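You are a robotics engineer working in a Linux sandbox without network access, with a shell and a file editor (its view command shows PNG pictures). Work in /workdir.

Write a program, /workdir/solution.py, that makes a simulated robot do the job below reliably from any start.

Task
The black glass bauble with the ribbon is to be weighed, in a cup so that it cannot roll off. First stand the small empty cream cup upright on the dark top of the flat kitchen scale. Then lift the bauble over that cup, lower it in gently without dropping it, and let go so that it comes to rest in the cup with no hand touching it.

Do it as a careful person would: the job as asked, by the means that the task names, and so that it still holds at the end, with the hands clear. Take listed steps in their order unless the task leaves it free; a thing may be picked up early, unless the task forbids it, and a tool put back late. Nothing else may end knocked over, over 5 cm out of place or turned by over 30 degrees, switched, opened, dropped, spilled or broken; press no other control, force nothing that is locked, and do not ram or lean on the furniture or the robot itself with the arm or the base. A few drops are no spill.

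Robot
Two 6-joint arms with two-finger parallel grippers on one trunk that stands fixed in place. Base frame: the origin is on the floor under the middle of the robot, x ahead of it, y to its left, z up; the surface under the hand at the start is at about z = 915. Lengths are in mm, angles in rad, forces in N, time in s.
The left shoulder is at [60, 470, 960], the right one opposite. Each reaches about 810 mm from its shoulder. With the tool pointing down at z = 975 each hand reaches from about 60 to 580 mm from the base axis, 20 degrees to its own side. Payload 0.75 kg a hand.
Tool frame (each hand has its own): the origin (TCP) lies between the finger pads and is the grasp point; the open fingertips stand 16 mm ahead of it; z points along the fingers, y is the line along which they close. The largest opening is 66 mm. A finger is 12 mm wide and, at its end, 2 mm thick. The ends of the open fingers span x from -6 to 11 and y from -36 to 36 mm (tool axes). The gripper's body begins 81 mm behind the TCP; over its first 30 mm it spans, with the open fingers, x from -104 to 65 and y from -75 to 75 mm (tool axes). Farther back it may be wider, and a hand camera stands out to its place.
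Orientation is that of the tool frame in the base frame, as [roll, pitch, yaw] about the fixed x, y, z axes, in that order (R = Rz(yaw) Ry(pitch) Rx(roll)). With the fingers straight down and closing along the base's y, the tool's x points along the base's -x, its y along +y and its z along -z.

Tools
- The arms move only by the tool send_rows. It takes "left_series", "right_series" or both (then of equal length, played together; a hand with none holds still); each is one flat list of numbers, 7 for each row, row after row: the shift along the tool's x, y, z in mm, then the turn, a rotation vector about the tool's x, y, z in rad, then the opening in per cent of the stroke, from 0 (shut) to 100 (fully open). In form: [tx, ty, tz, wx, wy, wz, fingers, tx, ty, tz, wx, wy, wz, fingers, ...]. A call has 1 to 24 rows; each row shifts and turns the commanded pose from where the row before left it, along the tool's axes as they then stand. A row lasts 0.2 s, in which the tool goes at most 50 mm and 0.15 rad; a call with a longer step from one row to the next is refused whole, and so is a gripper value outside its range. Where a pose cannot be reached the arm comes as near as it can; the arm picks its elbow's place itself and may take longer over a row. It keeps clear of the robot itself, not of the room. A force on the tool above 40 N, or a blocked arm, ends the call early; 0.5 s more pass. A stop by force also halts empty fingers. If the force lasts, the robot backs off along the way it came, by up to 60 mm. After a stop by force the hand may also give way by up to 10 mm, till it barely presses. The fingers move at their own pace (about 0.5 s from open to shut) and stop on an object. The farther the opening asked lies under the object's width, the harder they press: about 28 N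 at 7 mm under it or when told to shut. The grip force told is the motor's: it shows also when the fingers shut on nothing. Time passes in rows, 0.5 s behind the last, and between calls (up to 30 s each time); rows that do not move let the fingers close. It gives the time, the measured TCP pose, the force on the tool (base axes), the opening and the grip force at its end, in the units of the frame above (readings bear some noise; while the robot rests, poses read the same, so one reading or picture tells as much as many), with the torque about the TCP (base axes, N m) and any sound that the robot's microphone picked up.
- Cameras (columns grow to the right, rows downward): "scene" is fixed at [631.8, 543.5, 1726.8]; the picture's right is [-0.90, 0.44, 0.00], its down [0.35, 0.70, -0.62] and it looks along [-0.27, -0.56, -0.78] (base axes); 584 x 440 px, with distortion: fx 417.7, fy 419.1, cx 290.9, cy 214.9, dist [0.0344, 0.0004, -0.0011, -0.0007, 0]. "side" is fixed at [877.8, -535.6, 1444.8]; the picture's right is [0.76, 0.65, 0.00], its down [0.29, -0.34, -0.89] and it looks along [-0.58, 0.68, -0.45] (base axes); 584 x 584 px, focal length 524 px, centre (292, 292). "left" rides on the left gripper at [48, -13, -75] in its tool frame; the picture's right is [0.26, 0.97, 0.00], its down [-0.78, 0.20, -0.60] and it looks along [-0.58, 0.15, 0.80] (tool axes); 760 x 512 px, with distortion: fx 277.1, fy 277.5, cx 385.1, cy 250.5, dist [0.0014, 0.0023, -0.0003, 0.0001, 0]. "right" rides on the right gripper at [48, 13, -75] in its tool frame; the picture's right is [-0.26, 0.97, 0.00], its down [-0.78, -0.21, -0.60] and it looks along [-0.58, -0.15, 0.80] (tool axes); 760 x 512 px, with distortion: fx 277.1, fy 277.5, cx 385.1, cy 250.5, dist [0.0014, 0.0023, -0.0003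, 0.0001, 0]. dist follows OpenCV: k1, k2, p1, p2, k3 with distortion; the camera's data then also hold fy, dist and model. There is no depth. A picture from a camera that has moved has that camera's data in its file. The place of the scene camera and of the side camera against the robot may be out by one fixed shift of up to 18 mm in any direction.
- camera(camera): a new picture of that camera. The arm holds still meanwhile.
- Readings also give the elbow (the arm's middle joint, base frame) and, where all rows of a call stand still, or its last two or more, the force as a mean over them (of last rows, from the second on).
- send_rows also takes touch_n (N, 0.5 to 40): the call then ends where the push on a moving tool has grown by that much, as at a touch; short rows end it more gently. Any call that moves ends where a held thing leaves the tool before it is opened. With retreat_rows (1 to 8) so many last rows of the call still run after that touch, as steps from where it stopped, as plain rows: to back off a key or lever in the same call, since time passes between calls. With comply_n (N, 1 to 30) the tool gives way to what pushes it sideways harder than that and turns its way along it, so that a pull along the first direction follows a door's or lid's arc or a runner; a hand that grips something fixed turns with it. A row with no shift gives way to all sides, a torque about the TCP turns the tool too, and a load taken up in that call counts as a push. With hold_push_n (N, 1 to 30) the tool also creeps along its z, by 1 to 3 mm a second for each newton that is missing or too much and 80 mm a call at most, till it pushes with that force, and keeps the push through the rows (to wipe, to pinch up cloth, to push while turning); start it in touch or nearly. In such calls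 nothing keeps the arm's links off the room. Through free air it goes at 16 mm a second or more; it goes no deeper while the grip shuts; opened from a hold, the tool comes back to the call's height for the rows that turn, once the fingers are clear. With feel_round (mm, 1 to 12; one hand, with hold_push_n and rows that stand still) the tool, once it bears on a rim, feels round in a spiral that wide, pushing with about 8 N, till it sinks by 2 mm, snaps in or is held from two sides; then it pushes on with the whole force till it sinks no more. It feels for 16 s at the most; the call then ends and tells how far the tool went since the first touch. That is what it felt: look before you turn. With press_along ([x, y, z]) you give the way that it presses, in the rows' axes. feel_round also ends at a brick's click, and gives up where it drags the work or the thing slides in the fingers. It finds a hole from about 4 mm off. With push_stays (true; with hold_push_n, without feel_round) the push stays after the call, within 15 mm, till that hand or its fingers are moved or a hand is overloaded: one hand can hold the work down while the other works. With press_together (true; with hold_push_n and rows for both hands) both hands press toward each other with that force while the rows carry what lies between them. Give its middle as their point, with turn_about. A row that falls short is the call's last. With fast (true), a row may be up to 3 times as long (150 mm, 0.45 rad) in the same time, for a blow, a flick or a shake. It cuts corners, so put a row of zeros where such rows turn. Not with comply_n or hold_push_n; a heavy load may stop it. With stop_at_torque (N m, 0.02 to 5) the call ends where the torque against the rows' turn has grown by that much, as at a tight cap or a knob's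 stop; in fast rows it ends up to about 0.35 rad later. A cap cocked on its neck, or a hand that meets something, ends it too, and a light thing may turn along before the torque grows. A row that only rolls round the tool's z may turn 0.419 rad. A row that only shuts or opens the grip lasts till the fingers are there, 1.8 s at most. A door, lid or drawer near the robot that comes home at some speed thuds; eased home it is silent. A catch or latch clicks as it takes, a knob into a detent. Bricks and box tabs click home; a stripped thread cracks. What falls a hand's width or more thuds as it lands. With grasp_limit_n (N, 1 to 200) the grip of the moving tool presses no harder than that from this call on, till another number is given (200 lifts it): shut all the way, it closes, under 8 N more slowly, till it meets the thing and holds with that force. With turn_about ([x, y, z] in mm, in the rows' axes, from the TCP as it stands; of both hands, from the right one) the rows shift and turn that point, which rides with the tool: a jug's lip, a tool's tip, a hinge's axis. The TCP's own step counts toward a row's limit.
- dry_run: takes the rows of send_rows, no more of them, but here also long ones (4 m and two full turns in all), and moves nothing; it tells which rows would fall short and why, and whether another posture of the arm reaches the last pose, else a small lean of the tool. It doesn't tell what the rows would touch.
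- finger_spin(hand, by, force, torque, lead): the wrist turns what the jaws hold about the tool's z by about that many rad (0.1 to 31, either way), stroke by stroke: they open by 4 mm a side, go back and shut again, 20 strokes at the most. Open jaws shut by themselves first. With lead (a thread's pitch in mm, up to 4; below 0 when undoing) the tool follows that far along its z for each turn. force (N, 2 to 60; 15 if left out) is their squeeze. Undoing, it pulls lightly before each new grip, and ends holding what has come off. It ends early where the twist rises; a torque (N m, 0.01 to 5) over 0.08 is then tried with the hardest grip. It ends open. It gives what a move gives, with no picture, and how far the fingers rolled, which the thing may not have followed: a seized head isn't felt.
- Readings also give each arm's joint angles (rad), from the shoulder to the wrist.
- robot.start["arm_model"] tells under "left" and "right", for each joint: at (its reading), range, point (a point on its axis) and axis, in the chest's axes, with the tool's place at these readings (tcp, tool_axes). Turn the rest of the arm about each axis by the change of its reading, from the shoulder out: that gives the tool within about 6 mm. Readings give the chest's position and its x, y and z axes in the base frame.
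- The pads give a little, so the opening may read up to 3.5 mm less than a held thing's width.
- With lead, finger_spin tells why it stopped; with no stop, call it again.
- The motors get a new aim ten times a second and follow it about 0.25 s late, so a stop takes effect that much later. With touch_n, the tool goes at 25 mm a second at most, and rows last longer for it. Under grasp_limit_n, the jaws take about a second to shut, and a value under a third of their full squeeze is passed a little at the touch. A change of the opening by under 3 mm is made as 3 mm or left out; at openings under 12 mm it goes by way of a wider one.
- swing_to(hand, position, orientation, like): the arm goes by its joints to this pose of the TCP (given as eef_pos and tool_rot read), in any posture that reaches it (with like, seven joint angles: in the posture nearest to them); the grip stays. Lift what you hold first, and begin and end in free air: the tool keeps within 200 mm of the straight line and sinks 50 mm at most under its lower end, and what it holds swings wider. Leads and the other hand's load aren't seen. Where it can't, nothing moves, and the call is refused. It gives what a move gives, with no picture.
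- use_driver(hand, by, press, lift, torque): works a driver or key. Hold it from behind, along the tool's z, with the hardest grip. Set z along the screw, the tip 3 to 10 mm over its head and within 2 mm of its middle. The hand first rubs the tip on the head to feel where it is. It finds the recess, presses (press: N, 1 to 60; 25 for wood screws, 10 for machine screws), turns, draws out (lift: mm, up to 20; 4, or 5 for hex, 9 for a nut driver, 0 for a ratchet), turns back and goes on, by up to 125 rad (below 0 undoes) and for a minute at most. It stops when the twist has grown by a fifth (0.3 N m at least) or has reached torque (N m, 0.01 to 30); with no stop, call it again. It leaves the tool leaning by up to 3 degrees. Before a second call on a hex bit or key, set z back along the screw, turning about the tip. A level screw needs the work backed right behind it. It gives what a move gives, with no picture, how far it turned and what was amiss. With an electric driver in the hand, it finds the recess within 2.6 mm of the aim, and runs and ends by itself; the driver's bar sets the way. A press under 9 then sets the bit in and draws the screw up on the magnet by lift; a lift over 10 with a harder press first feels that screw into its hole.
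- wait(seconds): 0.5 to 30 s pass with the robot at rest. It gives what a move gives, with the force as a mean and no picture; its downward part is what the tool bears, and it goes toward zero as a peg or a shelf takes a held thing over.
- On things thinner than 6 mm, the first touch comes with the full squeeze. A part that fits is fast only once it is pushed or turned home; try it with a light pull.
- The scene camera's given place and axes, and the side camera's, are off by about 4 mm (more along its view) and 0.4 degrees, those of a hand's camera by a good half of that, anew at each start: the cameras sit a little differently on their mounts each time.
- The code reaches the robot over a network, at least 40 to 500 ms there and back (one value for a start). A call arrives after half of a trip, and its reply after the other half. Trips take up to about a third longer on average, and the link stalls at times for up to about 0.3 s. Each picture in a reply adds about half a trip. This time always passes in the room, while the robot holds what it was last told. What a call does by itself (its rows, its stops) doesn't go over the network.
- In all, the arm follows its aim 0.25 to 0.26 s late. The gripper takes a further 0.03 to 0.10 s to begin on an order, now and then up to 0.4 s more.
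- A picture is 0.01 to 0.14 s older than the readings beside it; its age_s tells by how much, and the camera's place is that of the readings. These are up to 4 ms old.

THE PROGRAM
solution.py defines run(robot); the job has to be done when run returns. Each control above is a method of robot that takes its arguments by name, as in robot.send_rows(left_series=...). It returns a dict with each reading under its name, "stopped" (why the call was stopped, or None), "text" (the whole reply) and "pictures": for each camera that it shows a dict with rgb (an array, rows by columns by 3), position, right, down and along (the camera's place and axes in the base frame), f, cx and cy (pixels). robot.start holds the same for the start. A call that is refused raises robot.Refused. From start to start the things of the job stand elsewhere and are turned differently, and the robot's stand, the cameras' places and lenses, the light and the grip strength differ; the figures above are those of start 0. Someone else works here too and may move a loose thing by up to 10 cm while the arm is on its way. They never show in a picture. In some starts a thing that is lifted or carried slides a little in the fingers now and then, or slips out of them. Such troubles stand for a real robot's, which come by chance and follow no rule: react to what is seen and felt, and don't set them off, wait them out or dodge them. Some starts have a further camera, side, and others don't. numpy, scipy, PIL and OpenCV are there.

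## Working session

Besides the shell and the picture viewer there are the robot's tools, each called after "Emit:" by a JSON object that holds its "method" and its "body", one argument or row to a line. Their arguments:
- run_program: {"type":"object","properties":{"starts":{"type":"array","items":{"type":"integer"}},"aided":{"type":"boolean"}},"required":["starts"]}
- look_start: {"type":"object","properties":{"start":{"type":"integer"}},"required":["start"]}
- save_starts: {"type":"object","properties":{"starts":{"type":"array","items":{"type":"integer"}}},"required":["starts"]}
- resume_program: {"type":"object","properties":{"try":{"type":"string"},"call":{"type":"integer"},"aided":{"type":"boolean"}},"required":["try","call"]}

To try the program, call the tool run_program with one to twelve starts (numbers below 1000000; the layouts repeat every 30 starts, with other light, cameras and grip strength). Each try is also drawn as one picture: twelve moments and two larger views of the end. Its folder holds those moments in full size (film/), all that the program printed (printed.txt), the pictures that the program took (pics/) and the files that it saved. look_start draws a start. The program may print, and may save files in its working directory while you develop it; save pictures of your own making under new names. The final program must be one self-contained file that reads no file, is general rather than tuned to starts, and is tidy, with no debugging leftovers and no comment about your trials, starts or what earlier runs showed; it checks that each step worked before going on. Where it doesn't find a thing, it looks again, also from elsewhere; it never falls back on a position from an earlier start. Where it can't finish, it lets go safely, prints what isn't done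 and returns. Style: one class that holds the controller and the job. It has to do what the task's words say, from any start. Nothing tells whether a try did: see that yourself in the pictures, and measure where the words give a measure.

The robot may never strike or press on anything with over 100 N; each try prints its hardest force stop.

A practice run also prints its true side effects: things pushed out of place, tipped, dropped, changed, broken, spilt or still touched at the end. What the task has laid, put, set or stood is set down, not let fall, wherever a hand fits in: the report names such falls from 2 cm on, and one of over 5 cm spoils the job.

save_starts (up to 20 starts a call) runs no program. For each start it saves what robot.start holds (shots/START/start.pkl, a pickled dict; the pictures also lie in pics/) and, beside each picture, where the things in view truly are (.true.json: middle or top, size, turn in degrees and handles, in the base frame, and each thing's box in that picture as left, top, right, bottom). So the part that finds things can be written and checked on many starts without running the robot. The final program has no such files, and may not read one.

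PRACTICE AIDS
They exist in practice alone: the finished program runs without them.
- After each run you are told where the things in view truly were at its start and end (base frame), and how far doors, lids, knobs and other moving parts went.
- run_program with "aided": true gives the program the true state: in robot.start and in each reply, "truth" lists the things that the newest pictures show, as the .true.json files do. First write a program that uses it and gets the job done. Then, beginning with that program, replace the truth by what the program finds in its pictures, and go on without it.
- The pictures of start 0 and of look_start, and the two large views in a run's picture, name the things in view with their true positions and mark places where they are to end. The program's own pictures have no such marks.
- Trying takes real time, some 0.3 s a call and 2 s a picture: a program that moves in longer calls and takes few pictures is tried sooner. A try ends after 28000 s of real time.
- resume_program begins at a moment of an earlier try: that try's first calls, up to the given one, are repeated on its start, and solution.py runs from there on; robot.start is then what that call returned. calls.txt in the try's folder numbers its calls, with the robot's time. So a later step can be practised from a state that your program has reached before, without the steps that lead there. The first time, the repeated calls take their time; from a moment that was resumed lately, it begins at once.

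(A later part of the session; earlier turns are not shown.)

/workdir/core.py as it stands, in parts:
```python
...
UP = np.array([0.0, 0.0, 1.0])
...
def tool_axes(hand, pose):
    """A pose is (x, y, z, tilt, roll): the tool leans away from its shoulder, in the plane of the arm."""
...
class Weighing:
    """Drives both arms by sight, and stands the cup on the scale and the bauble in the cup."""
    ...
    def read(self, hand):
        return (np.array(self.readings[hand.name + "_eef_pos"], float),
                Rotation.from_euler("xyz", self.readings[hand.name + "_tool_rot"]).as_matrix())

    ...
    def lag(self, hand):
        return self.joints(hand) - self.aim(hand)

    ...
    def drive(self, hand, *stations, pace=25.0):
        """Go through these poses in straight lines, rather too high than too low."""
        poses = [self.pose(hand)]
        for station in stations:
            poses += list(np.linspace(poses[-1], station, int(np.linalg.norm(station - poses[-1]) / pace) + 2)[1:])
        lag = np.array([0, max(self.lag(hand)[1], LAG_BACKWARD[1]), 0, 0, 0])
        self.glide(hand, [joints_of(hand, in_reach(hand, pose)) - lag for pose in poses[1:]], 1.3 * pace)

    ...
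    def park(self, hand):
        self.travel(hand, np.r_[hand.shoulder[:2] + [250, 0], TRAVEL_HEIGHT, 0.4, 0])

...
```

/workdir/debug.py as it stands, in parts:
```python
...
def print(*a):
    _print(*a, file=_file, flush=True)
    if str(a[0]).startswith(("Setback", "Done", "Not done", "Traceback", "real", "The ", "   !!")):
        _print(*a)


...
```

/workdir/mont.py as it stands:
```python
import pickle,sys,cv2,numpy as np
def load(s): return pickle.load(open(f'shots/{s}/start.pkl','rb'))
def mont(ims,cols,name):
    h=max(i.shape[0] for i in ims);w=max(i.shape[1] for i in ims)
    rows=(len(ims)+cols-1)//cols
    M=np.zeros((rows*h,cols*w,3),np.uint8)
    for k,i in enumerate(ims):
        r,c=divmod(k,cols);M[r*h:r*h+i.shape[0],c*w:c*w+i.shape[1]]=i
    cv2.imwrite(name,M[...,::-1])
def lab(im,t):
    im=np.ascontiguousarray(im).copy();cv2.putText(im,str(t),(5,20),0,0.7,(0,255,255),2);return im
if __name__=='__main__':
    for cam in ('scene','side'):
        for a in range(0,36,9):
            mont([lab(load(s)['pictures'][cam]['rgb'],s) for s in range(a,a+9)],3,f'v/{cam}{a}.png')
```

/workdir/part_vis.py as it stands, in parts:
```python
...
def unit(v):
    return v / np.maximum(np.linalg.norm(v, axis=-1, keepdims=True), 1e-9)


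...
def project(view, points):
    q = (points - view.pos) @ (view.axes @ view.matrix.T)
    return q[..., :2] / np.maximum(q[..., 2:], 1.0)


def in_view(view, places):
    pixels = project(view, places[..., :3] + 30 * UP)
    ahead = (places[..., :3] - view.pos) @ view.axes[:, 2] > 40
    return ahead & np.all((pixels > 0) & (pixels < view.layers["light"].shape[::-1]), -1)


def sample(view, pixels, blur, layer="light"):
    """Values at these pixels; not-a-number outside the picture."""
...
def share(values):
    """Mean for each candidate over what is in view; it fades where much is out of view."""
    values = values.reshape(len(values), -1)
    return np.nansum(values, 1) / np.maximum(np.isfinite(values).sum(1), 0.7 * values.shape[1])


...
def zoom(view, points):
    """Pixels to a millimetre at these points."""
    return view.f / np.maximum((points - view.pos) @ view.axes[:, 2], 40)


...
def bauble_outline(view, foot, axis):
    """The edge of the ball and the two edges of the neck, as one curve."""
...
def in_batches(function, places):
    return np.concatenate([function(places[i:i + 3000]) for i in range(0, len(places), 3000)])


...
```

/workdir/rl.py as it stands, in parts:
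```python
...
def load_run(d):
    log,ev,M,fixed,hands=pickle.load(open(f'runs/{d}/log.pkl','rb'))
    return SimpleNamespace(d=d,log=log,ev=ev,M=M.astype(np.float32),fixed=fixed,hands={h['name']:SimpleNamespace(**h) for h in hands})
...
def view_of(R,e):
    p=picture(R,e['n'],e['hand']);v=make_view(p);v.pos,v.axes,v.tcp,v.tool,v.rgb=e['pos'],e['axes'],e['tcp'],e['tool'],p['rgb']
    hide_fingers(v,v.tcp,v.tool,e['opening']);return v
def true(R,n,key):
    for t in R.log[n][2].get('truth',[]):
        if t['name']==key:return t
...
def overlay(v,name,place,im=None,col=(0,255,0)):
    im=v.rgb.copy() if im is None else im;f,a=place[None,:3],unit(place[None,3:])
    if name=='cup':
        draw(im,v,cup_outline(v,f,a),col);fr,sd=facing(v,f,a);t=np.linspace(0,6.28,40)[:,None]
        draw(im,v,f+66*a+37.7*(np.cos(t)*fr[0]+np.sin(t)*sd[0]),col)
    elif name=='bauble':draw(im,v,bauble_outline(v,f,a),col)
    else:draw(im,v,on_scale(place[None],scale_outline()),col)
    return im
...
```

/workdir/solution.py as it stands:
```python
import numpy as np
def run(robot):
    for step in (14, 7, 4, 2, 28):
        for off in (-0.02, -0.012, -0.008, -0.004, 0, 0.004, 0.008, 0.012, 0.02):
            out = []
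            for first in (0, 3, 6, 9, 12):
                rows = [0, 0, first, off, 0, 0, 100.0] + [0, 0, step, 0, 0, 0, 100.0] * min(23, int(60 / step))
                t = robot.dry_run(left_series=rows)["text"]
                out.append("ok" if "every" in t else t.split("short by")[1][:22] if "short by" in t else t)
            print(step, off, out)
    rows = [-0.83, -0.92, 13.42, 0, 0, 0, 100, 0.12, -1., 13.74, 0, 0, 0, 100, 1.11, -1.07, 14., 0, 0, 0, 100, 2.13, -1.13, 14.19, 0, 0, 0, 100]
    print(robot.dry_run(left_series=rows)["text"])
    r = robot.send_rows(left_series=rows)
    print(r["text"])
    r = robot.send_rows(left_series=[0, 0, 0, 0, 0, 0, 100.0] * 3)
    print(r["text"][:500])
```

```bash
cd /workdir && cat > exp.py <<'E'


def run(robot):
    np.set_printoptions(precision=3, suppress=True, linewidth=200)
    J = Weighing(robot)
    rng = np.random.default_rng(0)
    print(J.readings["chest position"], J.readings["chest axes"])
    for h in J.hands:
        def sync():
            pose = J.pose(h)
            h.command = pose[:3], tool_axes(h, pose)
            J.readings = robot.swing_to(hand=h.name, position=list(map(float, pose[:3])), orientation=list(map(float, Rotation.from_matrix(h.command[1]).as_euler("xyz"))), like=J.readings[h.name + "_joint angles"])
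        sync()
        J.park(h)
        for k in range(8):
            r = rng.uniform(400, 500); az = rng.uniform(-0.1, 0.1) + 0.25 * h.side
            goal = np.r_[h.shoulder[:2] + r * np.array([np.cos(az), np.sin(az)]), 1060, 1.45, rng.uniform(-0.05, 0.05)]
            back = np.r_[-tool_axes(h, goal)[:, 2], 0, 0]
            top = goal + 145 * back + [0, 0, 130, -0.3, 0]
            out = []
            for tag, st, pace in (("top", top, 33), ("145", goal + 145 * back, 33), ("0", goal, 12), ("145", goal + 145 * back, 12), ("0", goal, 25), ("top", top, 25)):
                J.drive(h, st, pace=pace)
                sh = [v for k_, v in J.readings.items() if "reach" in k_]
                out.append(f"{tag} {J.readings[h.name + '_joint angles'][4:6]} {sh[0][-32:] if sh else ''}")
                if sh:
                    h.command = J.read(h)
                    J.drive(h, top); out.append(f"lag {np.round(1e3*J.lag(h))}"); sync()
                    break
            print(h.name, round(r), *out, np.round(1e3*J.lag(h)))
E
cat core.py exp.py > solution.py
```

```text
(no output)
```

Emit:
{"method": "run_program", "body": {
  "starts": [30,0],
  "aided": true
}}

```text
start 30: the program ran to its end; ended at 220 s after 100 calls; force stops 0; side effects: none; picture: runs/012_start30/film.png
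truly, at the start (base frame, mm): tasting cup middle [421.0, -199.0, 948.0], turned 167.0 degrees; kitchen scale pan top [550.0, 83.0, 933.0], turned 180.0 degrees; glass bauble middle [625.0, 314.0, 1005.0], turned 80.0 degrees; kitchen scale tare button middle [495.0, 187.0, 934.0], slid to -0.0 (shut 0.0, open 2.0); kitchen scale middle [550.0, 101.0, 924.0], turned 180.0 degrees
truly, at the end (base frame, mm): tasting cup middle [421.0, -199.0, 948.0], turned 167.0 degrees; kitchen scale pan top [550.0, 83.0, 933.0], turned 180.0 degrees; glass bauble middle [625.0, 314.0, 1005.0], turned 80.0 degrees; cereal bowl middle [610.0, -590.0, 949.0], turned 180.0 degrees; film lid middle [576.0, -400.0, 973.0], its own corners [[550.0, -364.0, 972.0], [550.0, -436.0, 972.0], [610.0, -436.0, 972.0], [610.0, -364.0, 972.0]], 100% lying open; rice cup middle [580.0, -400.0, 944.0], turned -90.0 degrees; cereal bowl middle [610.0, -780.0, 949.0], turned 180.0 degrees; sponge middle [630.0, 490.0, 931.0]
truly, parts that move: kitchen scale tare button slides from 0 (shut) to 2 (open) mm: -0 at the start, -0 to -0 on the way, -0 at the end; linen drawer slides from 0 (shut) to 410 (open) mm: 0 at the start, 0 to 0 on the way, 0 at the end; cutlery drawer slides from 0 (shut) to 410 (open) mm: 0 at the start, 0 to 0 on the way, 0 at the end
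] [[1.0, -0.0004, 0.0], [0.0004, 1.0, 0.0], [0.0, 0.0, 1.0]]
left 464 top [-0.003, 0.654]  145 [0.003, -0.284]  0 [-0.005, -0.522]  145 [-0.063, -0.316]  0 [0.005, -0.517]  top [0.009, 0.639]  [-2. 18. 14. -2.  3.]
left 402 top [0.035, 0.773]  145 [0.124, -0.045]  0 [-0.014, -0.513]  145 [-0.075, -0.051]  0 [-0.002, -0.518]  top [0.028, 0.77]  [ 6. 10. 17. -3. -1.]
left 461 top [0.016, 0.646]  145 [-0.066, -0.267]  0 [-0.003, -0.518]  145 [-0.017, -0.295]  0 [0.01, -0.518]  top [-0.007, 0.644]  [-2. 14. 16. -2. -1.]
left 494 top [0.002, 0.606]  145 [-0.016, -0.346]  0 [0.017, -0.506]  145 [0.035, -0.382]  0 [0.009, -0.506]  top [-0.003, 0.586]  [-3. 23. 12. -8. -1.]
left 486 top [-0.005, 0.611]  145 [-0.003, -0.339]  0 [-0.002, -0.511]  145 [-0.005, -0.36]  0 [0.009, -0.51]  top [-0.023, 0.599]  [-8. 18. 20. -9. -1.]
left 418 top [-0.042, 0.733]  145 [0.007, -0.117]  0 [0.019, -0.52]  145 [0.086, -0.134]  0 [0.01, -0.536]  top [0.0, 0.73]  [-6. 14. 15. -6.  0.]
left 430 top [-0.017, 0.712]  145 [0.037, -0.187]  0 [0.016, -0.531]  145 [0.065, -0.183]  0 [0.03, -0.52]  top [-0.016, 0.709]  [-4. 10. 15. -0.  0.]
left 412 top [0.002, 0.747]  145 [-0.068, -0.099]  0 [0.009, -0.531]  145 [0.065, -0.113]  0 [0.023, -0.529]  top [-0.021, 0.738]  [ -1.   5.  27. -10.  -3.]
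right 462 top [-0.009, 0.66]  145 [-0.03, -0.283]  0 [-0.016, -0.525]  145 [-0.044, -0.304]  0 [-0.014, -0.527]  top [0.007, 0.635]  [ -3.   9.  26. -11.   1.]
right 498 top [-0.003, 0.599]  145 [-0.012, -0.372]  0 [-0.014, -0.506]  145 [0.016, -0.38]  0 [0.01, -0.503]  top [0.009, 0.583]  [-2.  8. 26. -6. -4.]
right 469 top [0.0, 0.634]  145 [-0.07, -0.297]  0 [0.01, -0.525]  145 [-0.051, -0.333]  0 [0.009, -0.524]  top [0.016, 0.628]  [-2. 15. 18. -4. -2.]
right 472 top [0.016, 0.634]  145 [-0.01, -0.307]  0 [-0.007, -0.524]  145 [-0.037, -0.332]  0 [-0.009, -0.511]  top [0.047, 0.62]  [ -6.  11.  26. -10.  -1.]
right 449 top [0.052, 0.668]  145 [-0.047, -0.25]  0 [-0.009, -0.525]  145 [-0.096, -0.264]  0 [-0.03, -0.518]  top [0.042, 0.67]  [-7. 12. 15. -2. -4.]
right 436 top [0.03, 0.707]  145 [0.271, 0.028]  short by 26.0 mm and 0.052 rad) lag [  3. -23.  25. -15.  -3.] [ 0.  3. -4.  6.  1.]
right 459 top [-0.005, 0.661]  145 [0.01, -0.286]  0 [0.003, -0.524]  145 [0.017, -0.297]  0 [0.009, -0.527]  top [-0.014, 0.648]  [ 1. 11. 22. -3.  1.]
right 489 top [-0.002, 0.611]  145 [-0.047, -0.34]  0 [0.002, -0.518]  145 [0.021, -0.379]  0 [0.017, -0.506]  top [0.016, 0.592]  [-2. 20. 17. -8. -2.]

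start 0: the program ran to its end; ended at 231 s after 100 calls; force stops 0; side effects: none; picture: runs/012_start0/film.png
truly, at the start (base frame, mm): tasting cup middle [421.0, -199.0, 948.0], turned 167.0 degrees; kitchen scale pan top [550.0, 83.0, 933.0], turned 180.0 degrees; glass bauble middle [625.0, 314.0, 1005.0], turned 80.0 degrees; kitchen scale tare button middle [495.0, 187.0, 934.0], slid to -0.0 (shut 0.0, open 2.0); kitchen scale middle [550.0, 101.0, 924.0], turned 180.0 degrees
truly, at the end (base frame, mm): tasting cup middle [421.0, -199.0, 948.0], turned 167.0 degrees; kitchen scale pan top [550.0, 83.0, 933.0], turned 180.0 degrees; glass bauble middle [625.0, 314.0, 1005.0], turned 80.0 degrees; cereal bowl middle [610.0, -590.0, 949.0], turned 180.0 degrees; film lid middle [576.0, -400.0, 973.0], its own corners [[550.0, -364.0, 972.0], [550.0, -436.0, 972.0], [610.0, -436.0, 972.0], [610.0, -364.0, 972.0]], 100% lying open; rice cup middle [580.0, -400.0, 944.0], turned -90.0 degrees; cereal bowl middle [610.0, -780.0, 949.0], turned 180.0 degrees; sponge middle [630.0, 490.0, 931.0]
truly, parts that move: kitchen scale tare button slides from 0 (shut) to 2 (open) mm: -0 at the start, -0 to -0 on the way, -0 at the end; linen drawer slides from 0 (shut) to 410 (open) mm: 0 at the start, 0 to 0 on the way, 0 at the end; cutlery drawer slides from 0 (shut) to 410 (open) mm: 0 at the start, 0 to 0 on the way, 0 at the end
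0, -0.0004, 0.0], [0.0004, 1.0, 0.0], [0.0, 0.0, 1.0]]
left 464 top [-0.009, 0.654]  145 [-0.016, -0.291]  0 [-0.003, -0.529]  145 [-0.009, -0.311]  0 [-0.002, -0.52]  top [0.009, 0.637]  [ 2. 15. 21. -5. -1.]
left 402 top [0.017, 0.761]  145 [-0.047, -0.042]  0 [-0.003, -0.517]  145 [-0.063, -0.065]  0 [0.0, -0.52]  top [-0.016, 0.764]  [ 2. 11. 19. -9. -7.]
left 461 top [0.009, 0.654]  145 [-0.017, -0.286]  0 [0.002, -0.522]  145 [-0.007, -0.302]  0 [0.024, -0.52]  top [0.035, 0.644]  [ 3. 18. 17. -3.  1.]
left 494 top [0.016, 0.602]  145 [-0.059, -0.363]  0 [0.0, -0.508]  145 [-0.009, -0.38]  0 [0.005, -0.508]  top [0.012, 0.588]  [ 3. 17. 18. -5. -0.]
left 486 top [0.021, 0.609]  145 [0.002, -0.347]  0 [0.0, -0.522]  145 [-0.033, -0.379]  0 [-0.002, -0.513]  top [0.014, 0.6]  [ 2. 20. 19. -6. -1.]
left 418 top [0.028, 0.728]  145 [0.023, -0.136]  0 [-0.009, -0.522]  145 [0.028, -0.148]  0 [0.003, -0.525]  top [0.049, 0.73]  [ 7.  9. 23. -7. -2.]
left 430 top [0.033, 0.717]  145 [-0.009, -0.168]  0 [-0.007, -0.522]  145 [-0.11, -0.195]  0 [0.009, -0.527]  top [0.051, 0.696]  [  7.  17.  21. -14.  -2.]
left 412 top [0.023, 0.74]  145 [0.042, -0.12]  0 [-0.002, -0.524]  145 [-0.138, -0.138]  0 [-0.007, -0.527]  top [0.026, 0.728]  [  5.  17.  25. -20.  -1.]
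right 462 top [0.009, 0.654]  145 [-0.023, -0.278]  0 [0.002, -0.529]  145 [0.007, -0.312]  0 [0.003, -0.522]  top [-0.012, 0.641]  [-1. 16. 18. -5.  1.]
right 498 top [0.003, 0.597]  145 [0.028, -0.368]  0 [0.002, -0.51]  145 [-0.009, -0.387]  0 [0.005, -0.501]  top [0.019, 0.578]  [ -3.  19.  20. -11.  -4.]
right 469 top [0.014, 0.632]  145 [0.021, -0.291]  0 [-0.017, -0.511]  145 [-0.019, -0.318]  0 [-0.021, -0.51]  top [-0.023, 0.628]  [ 2. 20. 15. -5.  1.]
right 472 top [-0.01, 0.634]  145 [0.031, -0.304]  0 [0.012, -0.52]  145 [0.009, -0.339]  0 [-0.003, -0.52]  top [-0.023, 0.627]  [ 1. 19. 13. -2. -0.]
right 449 top [-0.016, 0.674]  145 [-0.014, -0.232]  0 [-0.012, -0.529]  145 [0.016, -0.257]  0 [-0.002, -0.506]  top [0.014, 0.667]  [-3. 22. 12. -5.  1.]
right 436 top [0.019, 0.698]  145 [0.091, -0.194]  0 [-0.009, -0.517]  145 [-0.024, -0.201]  0 [-0.003, -0.515]  top [-0.023, 0.689]  [ 3. 21. 13. -6.  2.]
right 459 top [-0.01, 0.654]  145 [0.017, -0.267]  0 [0.002, -0.515]  145 [-0.017, -0.276]  0 [-0.007, -0.506]  top [0.005, 0.649]  [ 0. 28.  7. -1.  1.]
right 489 top [-0.021, 0.614]  145 [-0.103, 0.024]  short by 11.0 mm and 0.017 rad) lag [  2. -16.  24. -13.  -2.] [ 0.  1. -4.  5.  1.]
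```

```bash
cd /workdir && OMP_NUM_THREADS=1 python rl.py 009_start32:42,45 009_start36:59,62
```

```text
(no output)
```

View /workdir/v/a.png

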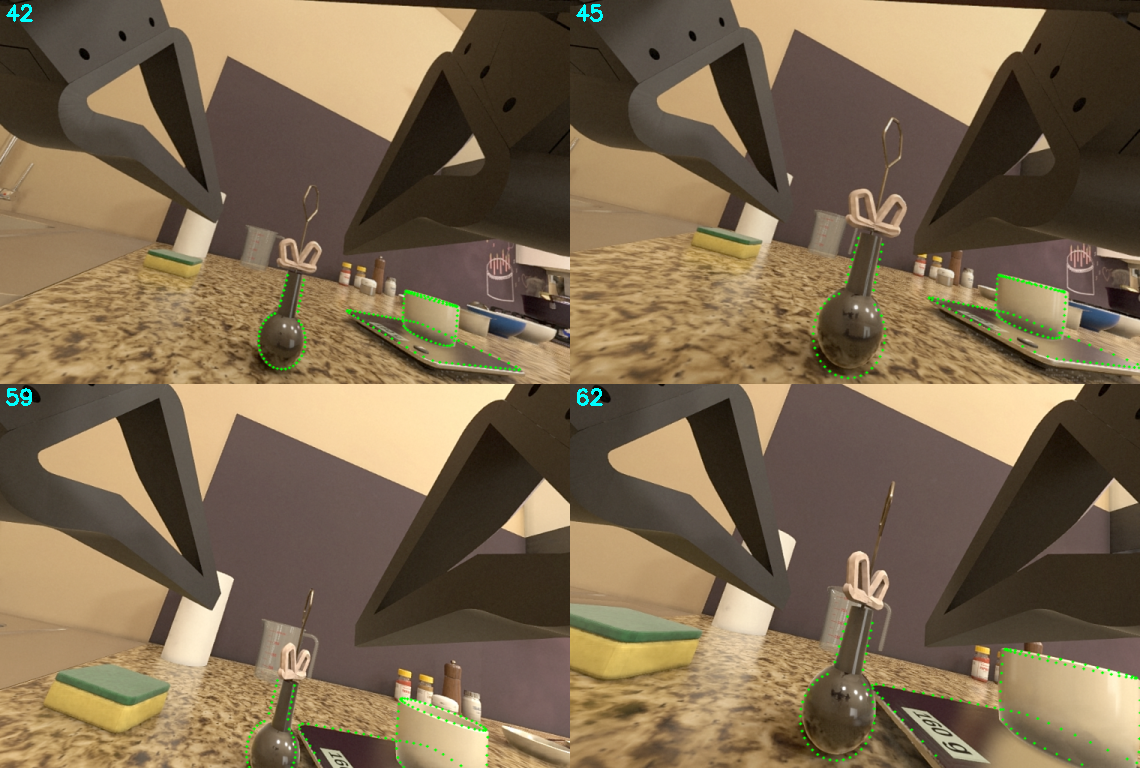

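```bash
cd /workdir && cat t20.py; ls runs | tr '\n' ' '
```

```text
from rl import *
def cup_edges(view, places, width):
    foot, axis = places[:, :3], unit(places[:, 3:])
    k = width * zoom(view, foot + 45 * axis)
    blur = 0.4 * np.median(k)
    front, side = facing(view, foot, axis)
    angles = np.linspace(-3.08, 3.08, 32)[:, None]
    radius = CUP_RADIUS - 0.8 - (CUP_WALL - 1.6) * (np.cos(angles) > 0)
    rim = (foot + (CUP_HEIGHT - 0.5) * axis)[:, None] + radius * (np.cos(angles) * front + np.sin(angles) * side)
    deep, within, beyond = across(view, cup_outline(view, foot, axis), [-3 * k, -k, k], blur)
    inner, outer = across(view, rim, [-k, k], blur)
    flank = np.tanh(np.abs(within - beyond) / 0.25) - np.tanh(np.abs(deep - within) / 0.25)
    return 0.7 * share(flank) + 0.3 * share(np.tanh(np.abs(inner - outer) / 0.25))
def refine(edges,v,place,pull=60):
    start=place
    for width,spread in((4,5),(2,2.5),(1,1.2)):
        place,score=climb(lambda P:edges(v,P,width)-np.linalg.norm((P-start)[:,:3]*[1,1,2],axis=1)**2/pull**2,place,[spread,spread,spread/2,0,0,0],5)
    return place,edges(v,place[None],1)[0]
if __name__=='__main__':
  rnd=np.random.default_rng(1);ims=[]
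  for d in sys.argv[2:]:
    R=load_run(d);name=sys.argv[1];key={'cup':'tasting cup','bauble':'glass bauble'}[name]
    for e in R.ev:
        t=true(R,e['n'],key);p=e['places'][name]
        held=None if e['hold'] is None else 'cup' if abs(e['hold'][1])>20 else 'bauble'
        if t is None or held==name or t['tilt']>5:continue
        T=np.r_[t['centre'][:2],t['foot_top_z'][0]]
        if np.linalg.norm(e['tcp']-T-60*UP)>(100 if name=="cup" else 170):continue
        v=view_of(R,e);edges=cup_edges if name=='cup' else bauble_edges
        out=[refine(edges,v,p+np.r_[rnd.normal(0,5,2),rnd.normal(0,2),0,0,0]) for _ in range(4)]
        P=np.array([o[0][:3] for o in out]);neg=[refine(edges,v,p+np.r_[40*np.cos(a),40*np.sin(a),0,0,0,0])[1] for a in(0,1.6,3.1,4.7)]
        print(d,e['n'],'est',p[:3]-T,'fit',np.median(P,0)-T,'spread',np.ptp(P,axis=0),'q',np.array([o[1] for o in out]),'neg',np.array(neg),'H' if held else '')
        ims.append(lab(cv2.resize(overlay(v,name,out[0][0],col=(255,0,0))[::-1,::-1],None,fx=.4,fy=.4,interpolation=cv2.INTER_AREA),f"{d[9:]}:{e['n']}"))
  mont(ims[:42],6,'v/a.png')
003_start2 006_start10 006_start2 007_start10 007_start2 008_start10 008_start22 008_start26 008_start3 009_start30 009_start31 009_start32 009_start34 009_start35 009_start36 009_start37 009_start38 009_start39 009_start40 010_start32 011_start32 012_start0 012_start30 
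```

```bash
cd /workdir && cat > t23.py <<'E'
# exhaustive fine search for the standing bauble in close views
from rl import *
def slant(view, curve, blur):
    px=project(view,curve)
    t=unit(np.gradient(px,axis=1));n=t[...,::-1]*[1,-1]
    d=max(blur,0.8)
    gn=sample(view,px+d*n,blur)-sample(view,px-d*n,blur);gt=sample(view,px+d*t,blur)-sample(view,px-d*t,blur)
    return (gn**2-gt**2)/(gn**2+gt**2+0.04**2)
def e2(view,places,width):
    foot, axis = places[:, :3], unit(places[:, 3:])
    k = width * np.median(zoom(view, foot + 30 * axis))
    s=slant(view,bauble_outline(view,foot,axis),0.5*k)
    return 0.7*share(s[:,8:38])+0.3*share(s[:,np.r_[0:6,40:46]])
def grid(edges,v,p,w=1):
    ray=unit((p[:3]-v.pos)*[1,1,0]);side=np.cross(UP,ray)
    a,b,c=np.mgrid[-20:21:1.5,-10:10.1:1,-6:6.1:1].reshape(3,-1)
    P=p+np.c_[a[:,None]*ray+b[:,None]*side+c[:,None]*UP,np.zeros((len(a),3))]
    s=in_batches(lambda x:edges(v,x,w),P);i=s.argmax()
    far=np.linalg.norm(P-P[i],axis=1)>8
    return P[i],s[i],s[far].max()
if __name__=='__main__':
  ims=[]
  for d in sys.argv[1:]:
    R=load_run(d);key='glass bauble'
    for e in R.ev:
        t=true(R,e['n'],key);p=e['places']['bauble']
        if t is None or e['hold'] is not None or t['tilt']>5 or t['foot_top_z'][0]>920:continue
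        T=np.r_[t['centre'][:2],t['foot_top_z'][0]];dist=np.linalg.norm(e['tcp']-T-60*UP)
        if dist>175 or (d.endswith('32') and e['n']>54):continue
        v=view_of(R,e);p0=np.r_[T,UP]
        if not in_view(v,p0):continue
        o=[grid(f,v,p0) for f in (bauble_edges,e2)]
        neg=[max(grid(f,v,p0+np.r_[45*np.cos(a),45*np.sin(a),0,0,0,0])[1] for a in(1.,4.)) for f in (bauble_edges,e2)]
        print(d,e['n'],round(dist),'est',p[:3]-T,*[f'| {x[0][:3]-T} {x[1]:.2f} {x[2]:.2f} neg {n:.2f}' for x,n in zip(o,neg)],flush=True)
        im=overlay(v,'bauble',o[0][0],col=(255,0,0));overlay(v,'bauble',o[1][0],im)
        c=project(v,T+45*UP);r=int(62*zoom(v,T+45*UP));im=cv2.getRectSubPix(im,(2*r,2*r),tuple(map(float,c)))
        ims.append(lab(cv2.resize(im[::-1,::-1],(240,240),interpolation=cv2.INTER_AREA),f"{d[9:]}:{e['n']}"))
  mont(ims[:48],8,'v/a.png')
E
OMP_NUM_THREADS=1 python t23.py 008_start22 008_start26 008_start3 009_start3{0,1,2,4,5,6,7,8,9} 009_start40
```

```text
008_start22 49 163 est [-12.87   5.26   0.  ] | [ 9.01 -7.42 -5.  ] 0.86 0.80 neg 0.34 | [ 5.1 -5.2 -5. ] 0.77 0.72 neg 0.27
008_start22 52 75 est [-11.58   4.72   0.  ] | [ 3.89 -4.37 -1.  ] 0.82 0.67 neg 0.34 | [ 5.69 -4.2  -2.  ] 0.75 0.65 neg 0.29
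008_start22 56 16 est [ 1.51 -3.28 -1.58] | [-1.26 -1.63  0.  ] 0.79 0.70 neg 0.31 | [ 0.11 -2.23 -1.  ] 0.82 0.77 neg 0.27
008_start22 59 7 est [ 2.55 -1.8  -2.86] | [-1.25 -1.64  0.  ] 0.78 0.71 neg 0.31 | [-1.25 -1.64  0.  ] 0.74 0.72 neg 0.28
008_start22 61 5 est [ 2.05 -1.62 -2.39] | [ 0.12 -2.23  0.  ] 0.77 0.65 neg 0.23 | [-1.25 -1.64  0.  ] 0.83 0.76 neg 0.28
008_start22 84 3 est [ 7. -3.  0.] | [-0.15 -2.23 -1.  ] 0.57 0.54 neg 0.28 | [ 2.95 -2.88 -5.  ] 0.56 0.50 neg 0.28
008_start22 91 150 est [ 7. -3.  0.] | [ 2.57 -5.71 -3.  ] 0.84 0.78 neg 0.28 | [ 6.16 -8.43 -5.  ] 0.88 0.77 neg 0.26
008_start22 95 160 est [-1.02  5.93  0.  ] | [ 3.82 11.56 -6.  ] 0.93 0.88 neg 0.69 | [ 2.91 10.37 -6.  ] 0.94 0.84 neg 0.58
008_start22 97 59 est [-1.44  2.63  0.  ] | [ 0.31  4.99 -2.  ] 0.92 0.81 neg 0.66 | [ 1.28  6.13 -3.  ] 0.92 0.79 neg 0.54
008_start22 103 7 est [-2.08  2.86 -0.81] | [-1.34  4.52 -1.  ] 0.93 0.76 neg 0.60 | [ 0.4   4.98 -3.  ] 0.93 0.67 neg 0.55
008_start26 56 157 est [ 2.85 10.42  0.  ] | [ 5.39 15.59 -6.  ] 0.86 0.82 neg 0.85 | [ 7.85 19.35 -6.  ] 0.70 0.70 neg 0.73
008_start26 58 54 est [4.01 7.78 0.  ] | [ 5.27 12.54 -2.  ] 0.91 0.77 neg 0.73 | [ 9.12 17.14 -3.  ] 0.85 0.85 neg 0.73
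008_start26 62 55 est [4.48 8.65 0.  ] | [ 2.9  10.37 -2.  ] 0.90 0.85 neg 0.77 | [ 4.72 12.76 -5.  ] 0.86 0.79 neg 0.74
008_start26 64 56 est [3.82 9.01 0.  ] | [ 4.74 12.75 -2.  ] 0.91 0.81 neg 0.75 | [ 5.65 13.94 -2.  ] 0.83 0.69 neg 0.78
008_start26 66 10 est [ 1.27  7.96 -0.58] | [ 1.43  7.93 -2.  ] 0.93 0.76 neg 0.66 | [1.43 7.93 0.  ] 0.92 0.78 neg 0.55
008_start26 71 13 est [ 2.27  7.61 -0.74] | [ 1.15  6.7  -1.  ] 0.93 0.78 neg 0.67 | [ 2.92  7.03 -1.  ] 0.88 0.74 neg 0.56
008_start26 79 9 est [ 1.11  7.93 -0.95] | [ 1.41  7.94 -2.  ] 0.93 0.76 neg 0.68 | [ 2.37  9.09 -1.  ] 0.94 0.73 neg 0.56
008_start26 82 7 est [ 0.42  6.9  -0.62] | [ 0.92  8.55 -1.  ] 0.93 0.77 neg 0.66 | [ 0.67  6.77 -1.  ] 0.93 0.78 neg 0.55
008_start3 50 161 est [ 3.47 -0.85  0.  ] | [ 8.32 -2.03 -3.  ] 0.90 0.84 neg 0.30 | [14.27 -2.76 -5.  ] 0.88 0.80 neg 0.22
008_start3 52 60 est [ 2.46 -2.59  0.  ] | [ 3.74 -2.46 -1.  ] 0.78 0.72 neg 0.28 | [11.3  -2.35 -6.  ] 0.85 0.81 neg 0.31
008_start3 54 59 est [ 4.41 -1.08  0.  ] | [ 5.39 -2.27 -1.  ] 0.83 0.70 neg 0.35 | [ 9.89 -2.49 -5.  ] 0.78 0.71 neg 0.31
008_start3 57 5 est [ 0.7  -1.02  0.29] | [ 2.46 -1.1   0.  ] 0.91 0.70 neg 0.30 | [ 0.96 -1.04  1.  ] 0.86 0.71 neg 0.36
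008_start3 65 5 est [ 1.21 -1.12  0.19] | [ 0.97 -1.03  0.  ] 0.87 0.72 neg 0.30 | [ 0.97 -1.03 -1.  ] 0.85 0.74 neg 0.33
009_start30 95 163 est [ 8.39 12.3   0.  ] | [12.94  8.05 -4.  ] 0.87 0.74 neg 0.31 | [15.9   7.58 -5.  ] 0.86 0.82 neg 0.25
009_start30 99 55 est [ 8.96  8.54 -0.57] | [ 9.96  8.54 -1.  ] 0.82 0.78 neg 0.34 | [8.48 8.78 0.  ] 0.82 0.77 neg 0.34
009_start30 101 55 est [ 8.94  7.62 -0.7 ] | [12.13  7.28 -1.  ] 0.86 0.74 neg 0.33 | [13.58  6.91 -2.  ] 0.84 0.80 neg 0.35
009_start30 103 13 est [ 7.82  8.02 -0.19] | [9.04 8.2  1.  ] 0.85 0.62 neg 0.34 | [10.5   7.87  0.  ] 0.85 0.59 neg 0.24
009_start30 111 12 est [7.06 8.48 0.03] | [6.31 8.72 0.  ] 0.88 0.68 neg 0.32 | [6.31 8.72 1.  ] 0.88 0.64 neg 0.28
009_start31 49 162 est [-0.67  3.3   0.  ] | [ 4.71  9.04 -4.  ] 0.93 0.83 neg 0.52 | [ 3.77  7.88 -3.  ] 0.89 0.76 neg 0.55
009_start31 51 57 est [ 1.3   6.03 -1.33] | [ 1.74  7.41 -2.  ] 0.92 0.82 neg 0.62 | [ 1.74  7.41 -2.  ] 0.88 0.79 neg 0.57
009_start31 57 4 est [ 0.    3.77 -0.39] | [0.03 3.2  0.  ] 0.95 0.76 neg 0.60 | [-0.92  2.04  0.  ] 0.90 0.74 neg 0.53
009_start31 59 6 est [-0.23  3.72 -0.5 ] | [-0.   3.2  0. ] 0.94 0.76 neg 0.59 | [ 0.16  5.   -1.  ] 0.91 0.56 neg 0.55
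009_start32 42 151 est [1.33 3.77 0.  ] | [11.65  0.61 -2.  ] 0.82 0.76 neg 0.34 | [20.92 -4.32 -6.  ] 0.80 0.78 neg 0.29
009_start32 45 73 est [-6.7   9.21  0.  ] | [7.2  1.84 0.  ] 0.71 0.69 neg 0.41 | [14.76  0.09 -3.  ] 0.77 0.75 neg 0.28
009_start32 53 158 est [1.49 9.71 0.  ] | [15.6  -1.66 -4.  ] 0.81 0.74 neg 0.31 | [10.33  1.21 -5.  ] 0.87 0.82 neg 0.23
009_start34 47 137 est [2.94 9.11 0.  ] | [16.67 -1.8  -6.  ] 0.86 0.79 neg 0.25 | [16.67 -1.8  -6.  ] 0.87 0.79 neg 0.24
009_start34 50 61 est [-0.44  4.43 -5.59] | [ 9.38  0.47 -3.  ] 0.78 0.64 neg 0.27 | [12.54  0.26 -6.  ] 0.80 0.77 neg 0.31
009_start34 53 63 est [  1.91   4.65 -10.34] | [11.11  1.21 -3.  ] 0.72 0.63 neg 0.28 | [ 6.89  2.78 -1.  ] 0.81 0.80 neg 0.41
009_start34 56 13 est [ 9.07  1.58 -1.27] | [ 9.74  1.51 -2.  ] 0.78 0.63 neg 0.32 | [4.17 3.73 0.  ] 0.83 0.71 neg 0.28
009_start34 59 7 est [ 6.71  2.75 -1.88] | [ 6.77  3.06 -2.  ] 0.82 0.63 neg 0.35 | [ 5.35  3.52 -1.  ] 0.84 0.68 neg 0.30
009_start35 41 155 est [ 2.02 -2.88  0.  ] | [ 13.05 -11.66  -6.  ] 0.77 0.63 neg 0.41 | [10.81 -9.66 -5.  ] 0.82 0.72 neg 0.24
009_start35 43 51 est [ 2.39 -3.13 -9.67] | [ 9.79 -8.55 -5.  ] 0.76 0.56 neg 0.36 | [10.92 -9.54 -6.  ] 0.81 0.71 neg 0.29
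009_start35 47 56 est [ 1.89 -1.96 -8.23] | [10.61 -9.94 -5.  ] 0.76 0.59 neg 0.40 | [ 8.91 -7.27 -5.  ] 0.83 0.68 neg 0.27
009_start35 50 3 est [ 5.84 -6.16 -1.77] | [ 6.03 -6.07 -2.  ] 0.76 0.61 neg 0.36 | [ 6.03 -6.07 -2.  ] 0.78 0.69 neg 0.29
009_start35 52 6 est [ 6.21 -5.89 -1.96] | [ 7.19 -7.02 -3.  ] 0.74 0.64 neg 0.38 | [ 6.02 -6.09 -2.  ] 0.79 0.64 neg 0.29
009_start36 59 160 est [3.4  4.22 0.  ] | [12.6  -3.35 -6.  ] 0.77 0.67 neg 0.35 | [18.27 -5.33 -6.  ] 0.74 0.65 neg 0.26
009_start36 60 160 est [ 1.23  0.83 -4.56] | [12.61 -3.33 -6.  ] 0.81 0.66 neg 0.37 | [12.61 -3.33 -6.  ] 0.70 0.62 neg 0.24
009_start36 62 61 est [ 1.23  0.83 -4.56] | [11.59 -1.38 -5.  ] 0.72 0.68 neg 0.34 | [ 4.12 -0.19 -3.  ] 0.80 0.78 neg 0.27
009_start36 69 166 est [-5.01  8.79 -4.56] | [14.02 -3.84 -6.  ] 0.78 0.61 neg 0.38 | [12.6  -3.34 -6.  ] 0.82 0.65 neg 0.25
009_start36 71 55 est [ 8.91 -0.9  -3.93] | [10.17 -0.8  -4.  ] 0.70 0.66 neg 0.33 | [ 8.45 -1.35 -6.  ] 0.79 0.73 neg 0.23
009_start36 73 6 est [ 5.11 -0.33 -2.1 ] | [ 5.58 -0.29 -2.  ] 0.79 0.58 neg 0.34 | [ 5.35 -1.26 -1.  ] 0.75 0.58 neg 0.35
009_start36 79 3 est [ 5.38 -0.21 -1.84] | [ 5.58 -0.35 -2.  ] 0.78 0.61 neg 0.40 | [ 5.58 -0.35 -3.  ] 0.76 0.56 neg 0.30
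009_start37 50 157 est [-0.82  7.11  0.  ] | [ 5.41 -4.55 -2.  ] 0.78 0.75 neg 0.27 | [ 7.41 -6.79 -4.  ] 0.73 0.67 neg 0.24
009_start37 52 58 est [ 4.91 -3.43 -1.79] | [ 4.36 -3.5  -2.  ] 0.74 0.67 neg 0.30 | [ 5.34 -4.63 -6.  ] 0.74 0.67 neg 0.23
009_start37 54 56 est [ 5.   -3.27 -1.53] | [ 2.47 -1.07 -1.  ] 0.74 0.70 neg 0.28 | [ 5.64 -4.26 -5.  ] 0.80 0.65 neg 0.28
009_start37 58 8 est [ 4.39 -1.88 -0.64] | [ 3.19 -0.29  0.  ] 0.85 0.66 neg 0.25 | [1.41 0.03 0.  ] 0.81 0.73 neg 0.27
009_start37 61 7 est [ 3.39 -1.06 -0.06] | [ 4.23 -1.46  0.  ] 0.83 0.65 neg 0.28 | [ 1.41 -0.01  0.  ] 0.85 0.74 neg 0.30
009_start38 46 153 est [-4.16 -7.26  0.  ] | [13.45 -8.86 -6.  ] 0.80 0.69 neg 0.31 | [10.47 -8.46 -5.  ] 0.72 0.67 neg 0.25
009_start38 49 74 est [-2.34 -3.21 -5.11] | [11.07 -4.33 -6.  ] 0.74 0.66 neg 0.31 | [ 9.58 -4.15 -6.  ] 0.77 0.64 neg 0.29
009_start38 51 61 est [ 0.45 -2.79 -6.73] | [ 9.59 -3.47 -6.  ] 0.72 0.61 neg 0.32 | [ 7.96 -4.23 -6.  ] 0.76 0.65 neg 0.33
009_start38 53 12 est [ 6.09 -2.23 -3.37] | [ 5.38 -2.31 -3.  ] 0.77 0.63 neg 0.26 | [ 3.88 -2.23 -5.  ] 0.70 0.58 neg 0.28
009_start38 58 7 est [ 6.4  -2.5  -2.37] | [ 6.61 -3.05 -4.  ] 0.79 0.64 neg 0.24 | [ 8.09 -3.28 -4.  ] 0.82 0.60 neg 0.26
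009_start39 60 161 est [-6.13 -1.87  0.  ] | [ 9.47 -6.61 -4.  ] 0.87 0.76 neg 0.33 | [ 6.87 -5.11 -6.  ] 0.81 0.65 neg 0.27
009_start39 63 60 est [ 2.81 -2.94 -0.67] | [ 3.08 -2.75 -1.  ] 0.71 0.66 neg 0.35 | [ 5.73 -4.14 -6.  ] 0.78 0.65 neg 0.40
009_start39 66 7 est [ 1.66 -2.06 -0.6 ] | [ 1.82 -1.98 -1.  ] 0.79 0.66 neg 0.28 | [ 1.82 -1.98 -1.  ] 0.82 0.64 neg 0.27
009_start40 97 161 est [11.15 12.66  0.  ] | [10.82  5.66  6.  ] 0.38 0.34 neg 0.36 | [3.24 7.33 3.  ] 0.30 0.29 neg 0.24
009_start40 100 49 est [21.81  9.86 -1.48] | [-12.32  17.04   6.  ] 0.57 0.42 neg 0.36 | [-5.57 13.79  6.  ] 0.51 0.47 neg 0.34
009_start40 102 22 est [16.93 12.87  0.44] | [-8.37 13.78  6.  ] 0.56 0.42 neg 0.40 | [-4.77 14.08  4.  ] 0.39 0.36 neg 0.34
009_start40 105 20 est [16.79 12.83 -0.41] | [-7.98 14.61  5.  ] 0.48 0.42 neg 0.45 | [-8.46 13.73  5.  ] 0.41 0.39 neg 0.41
```

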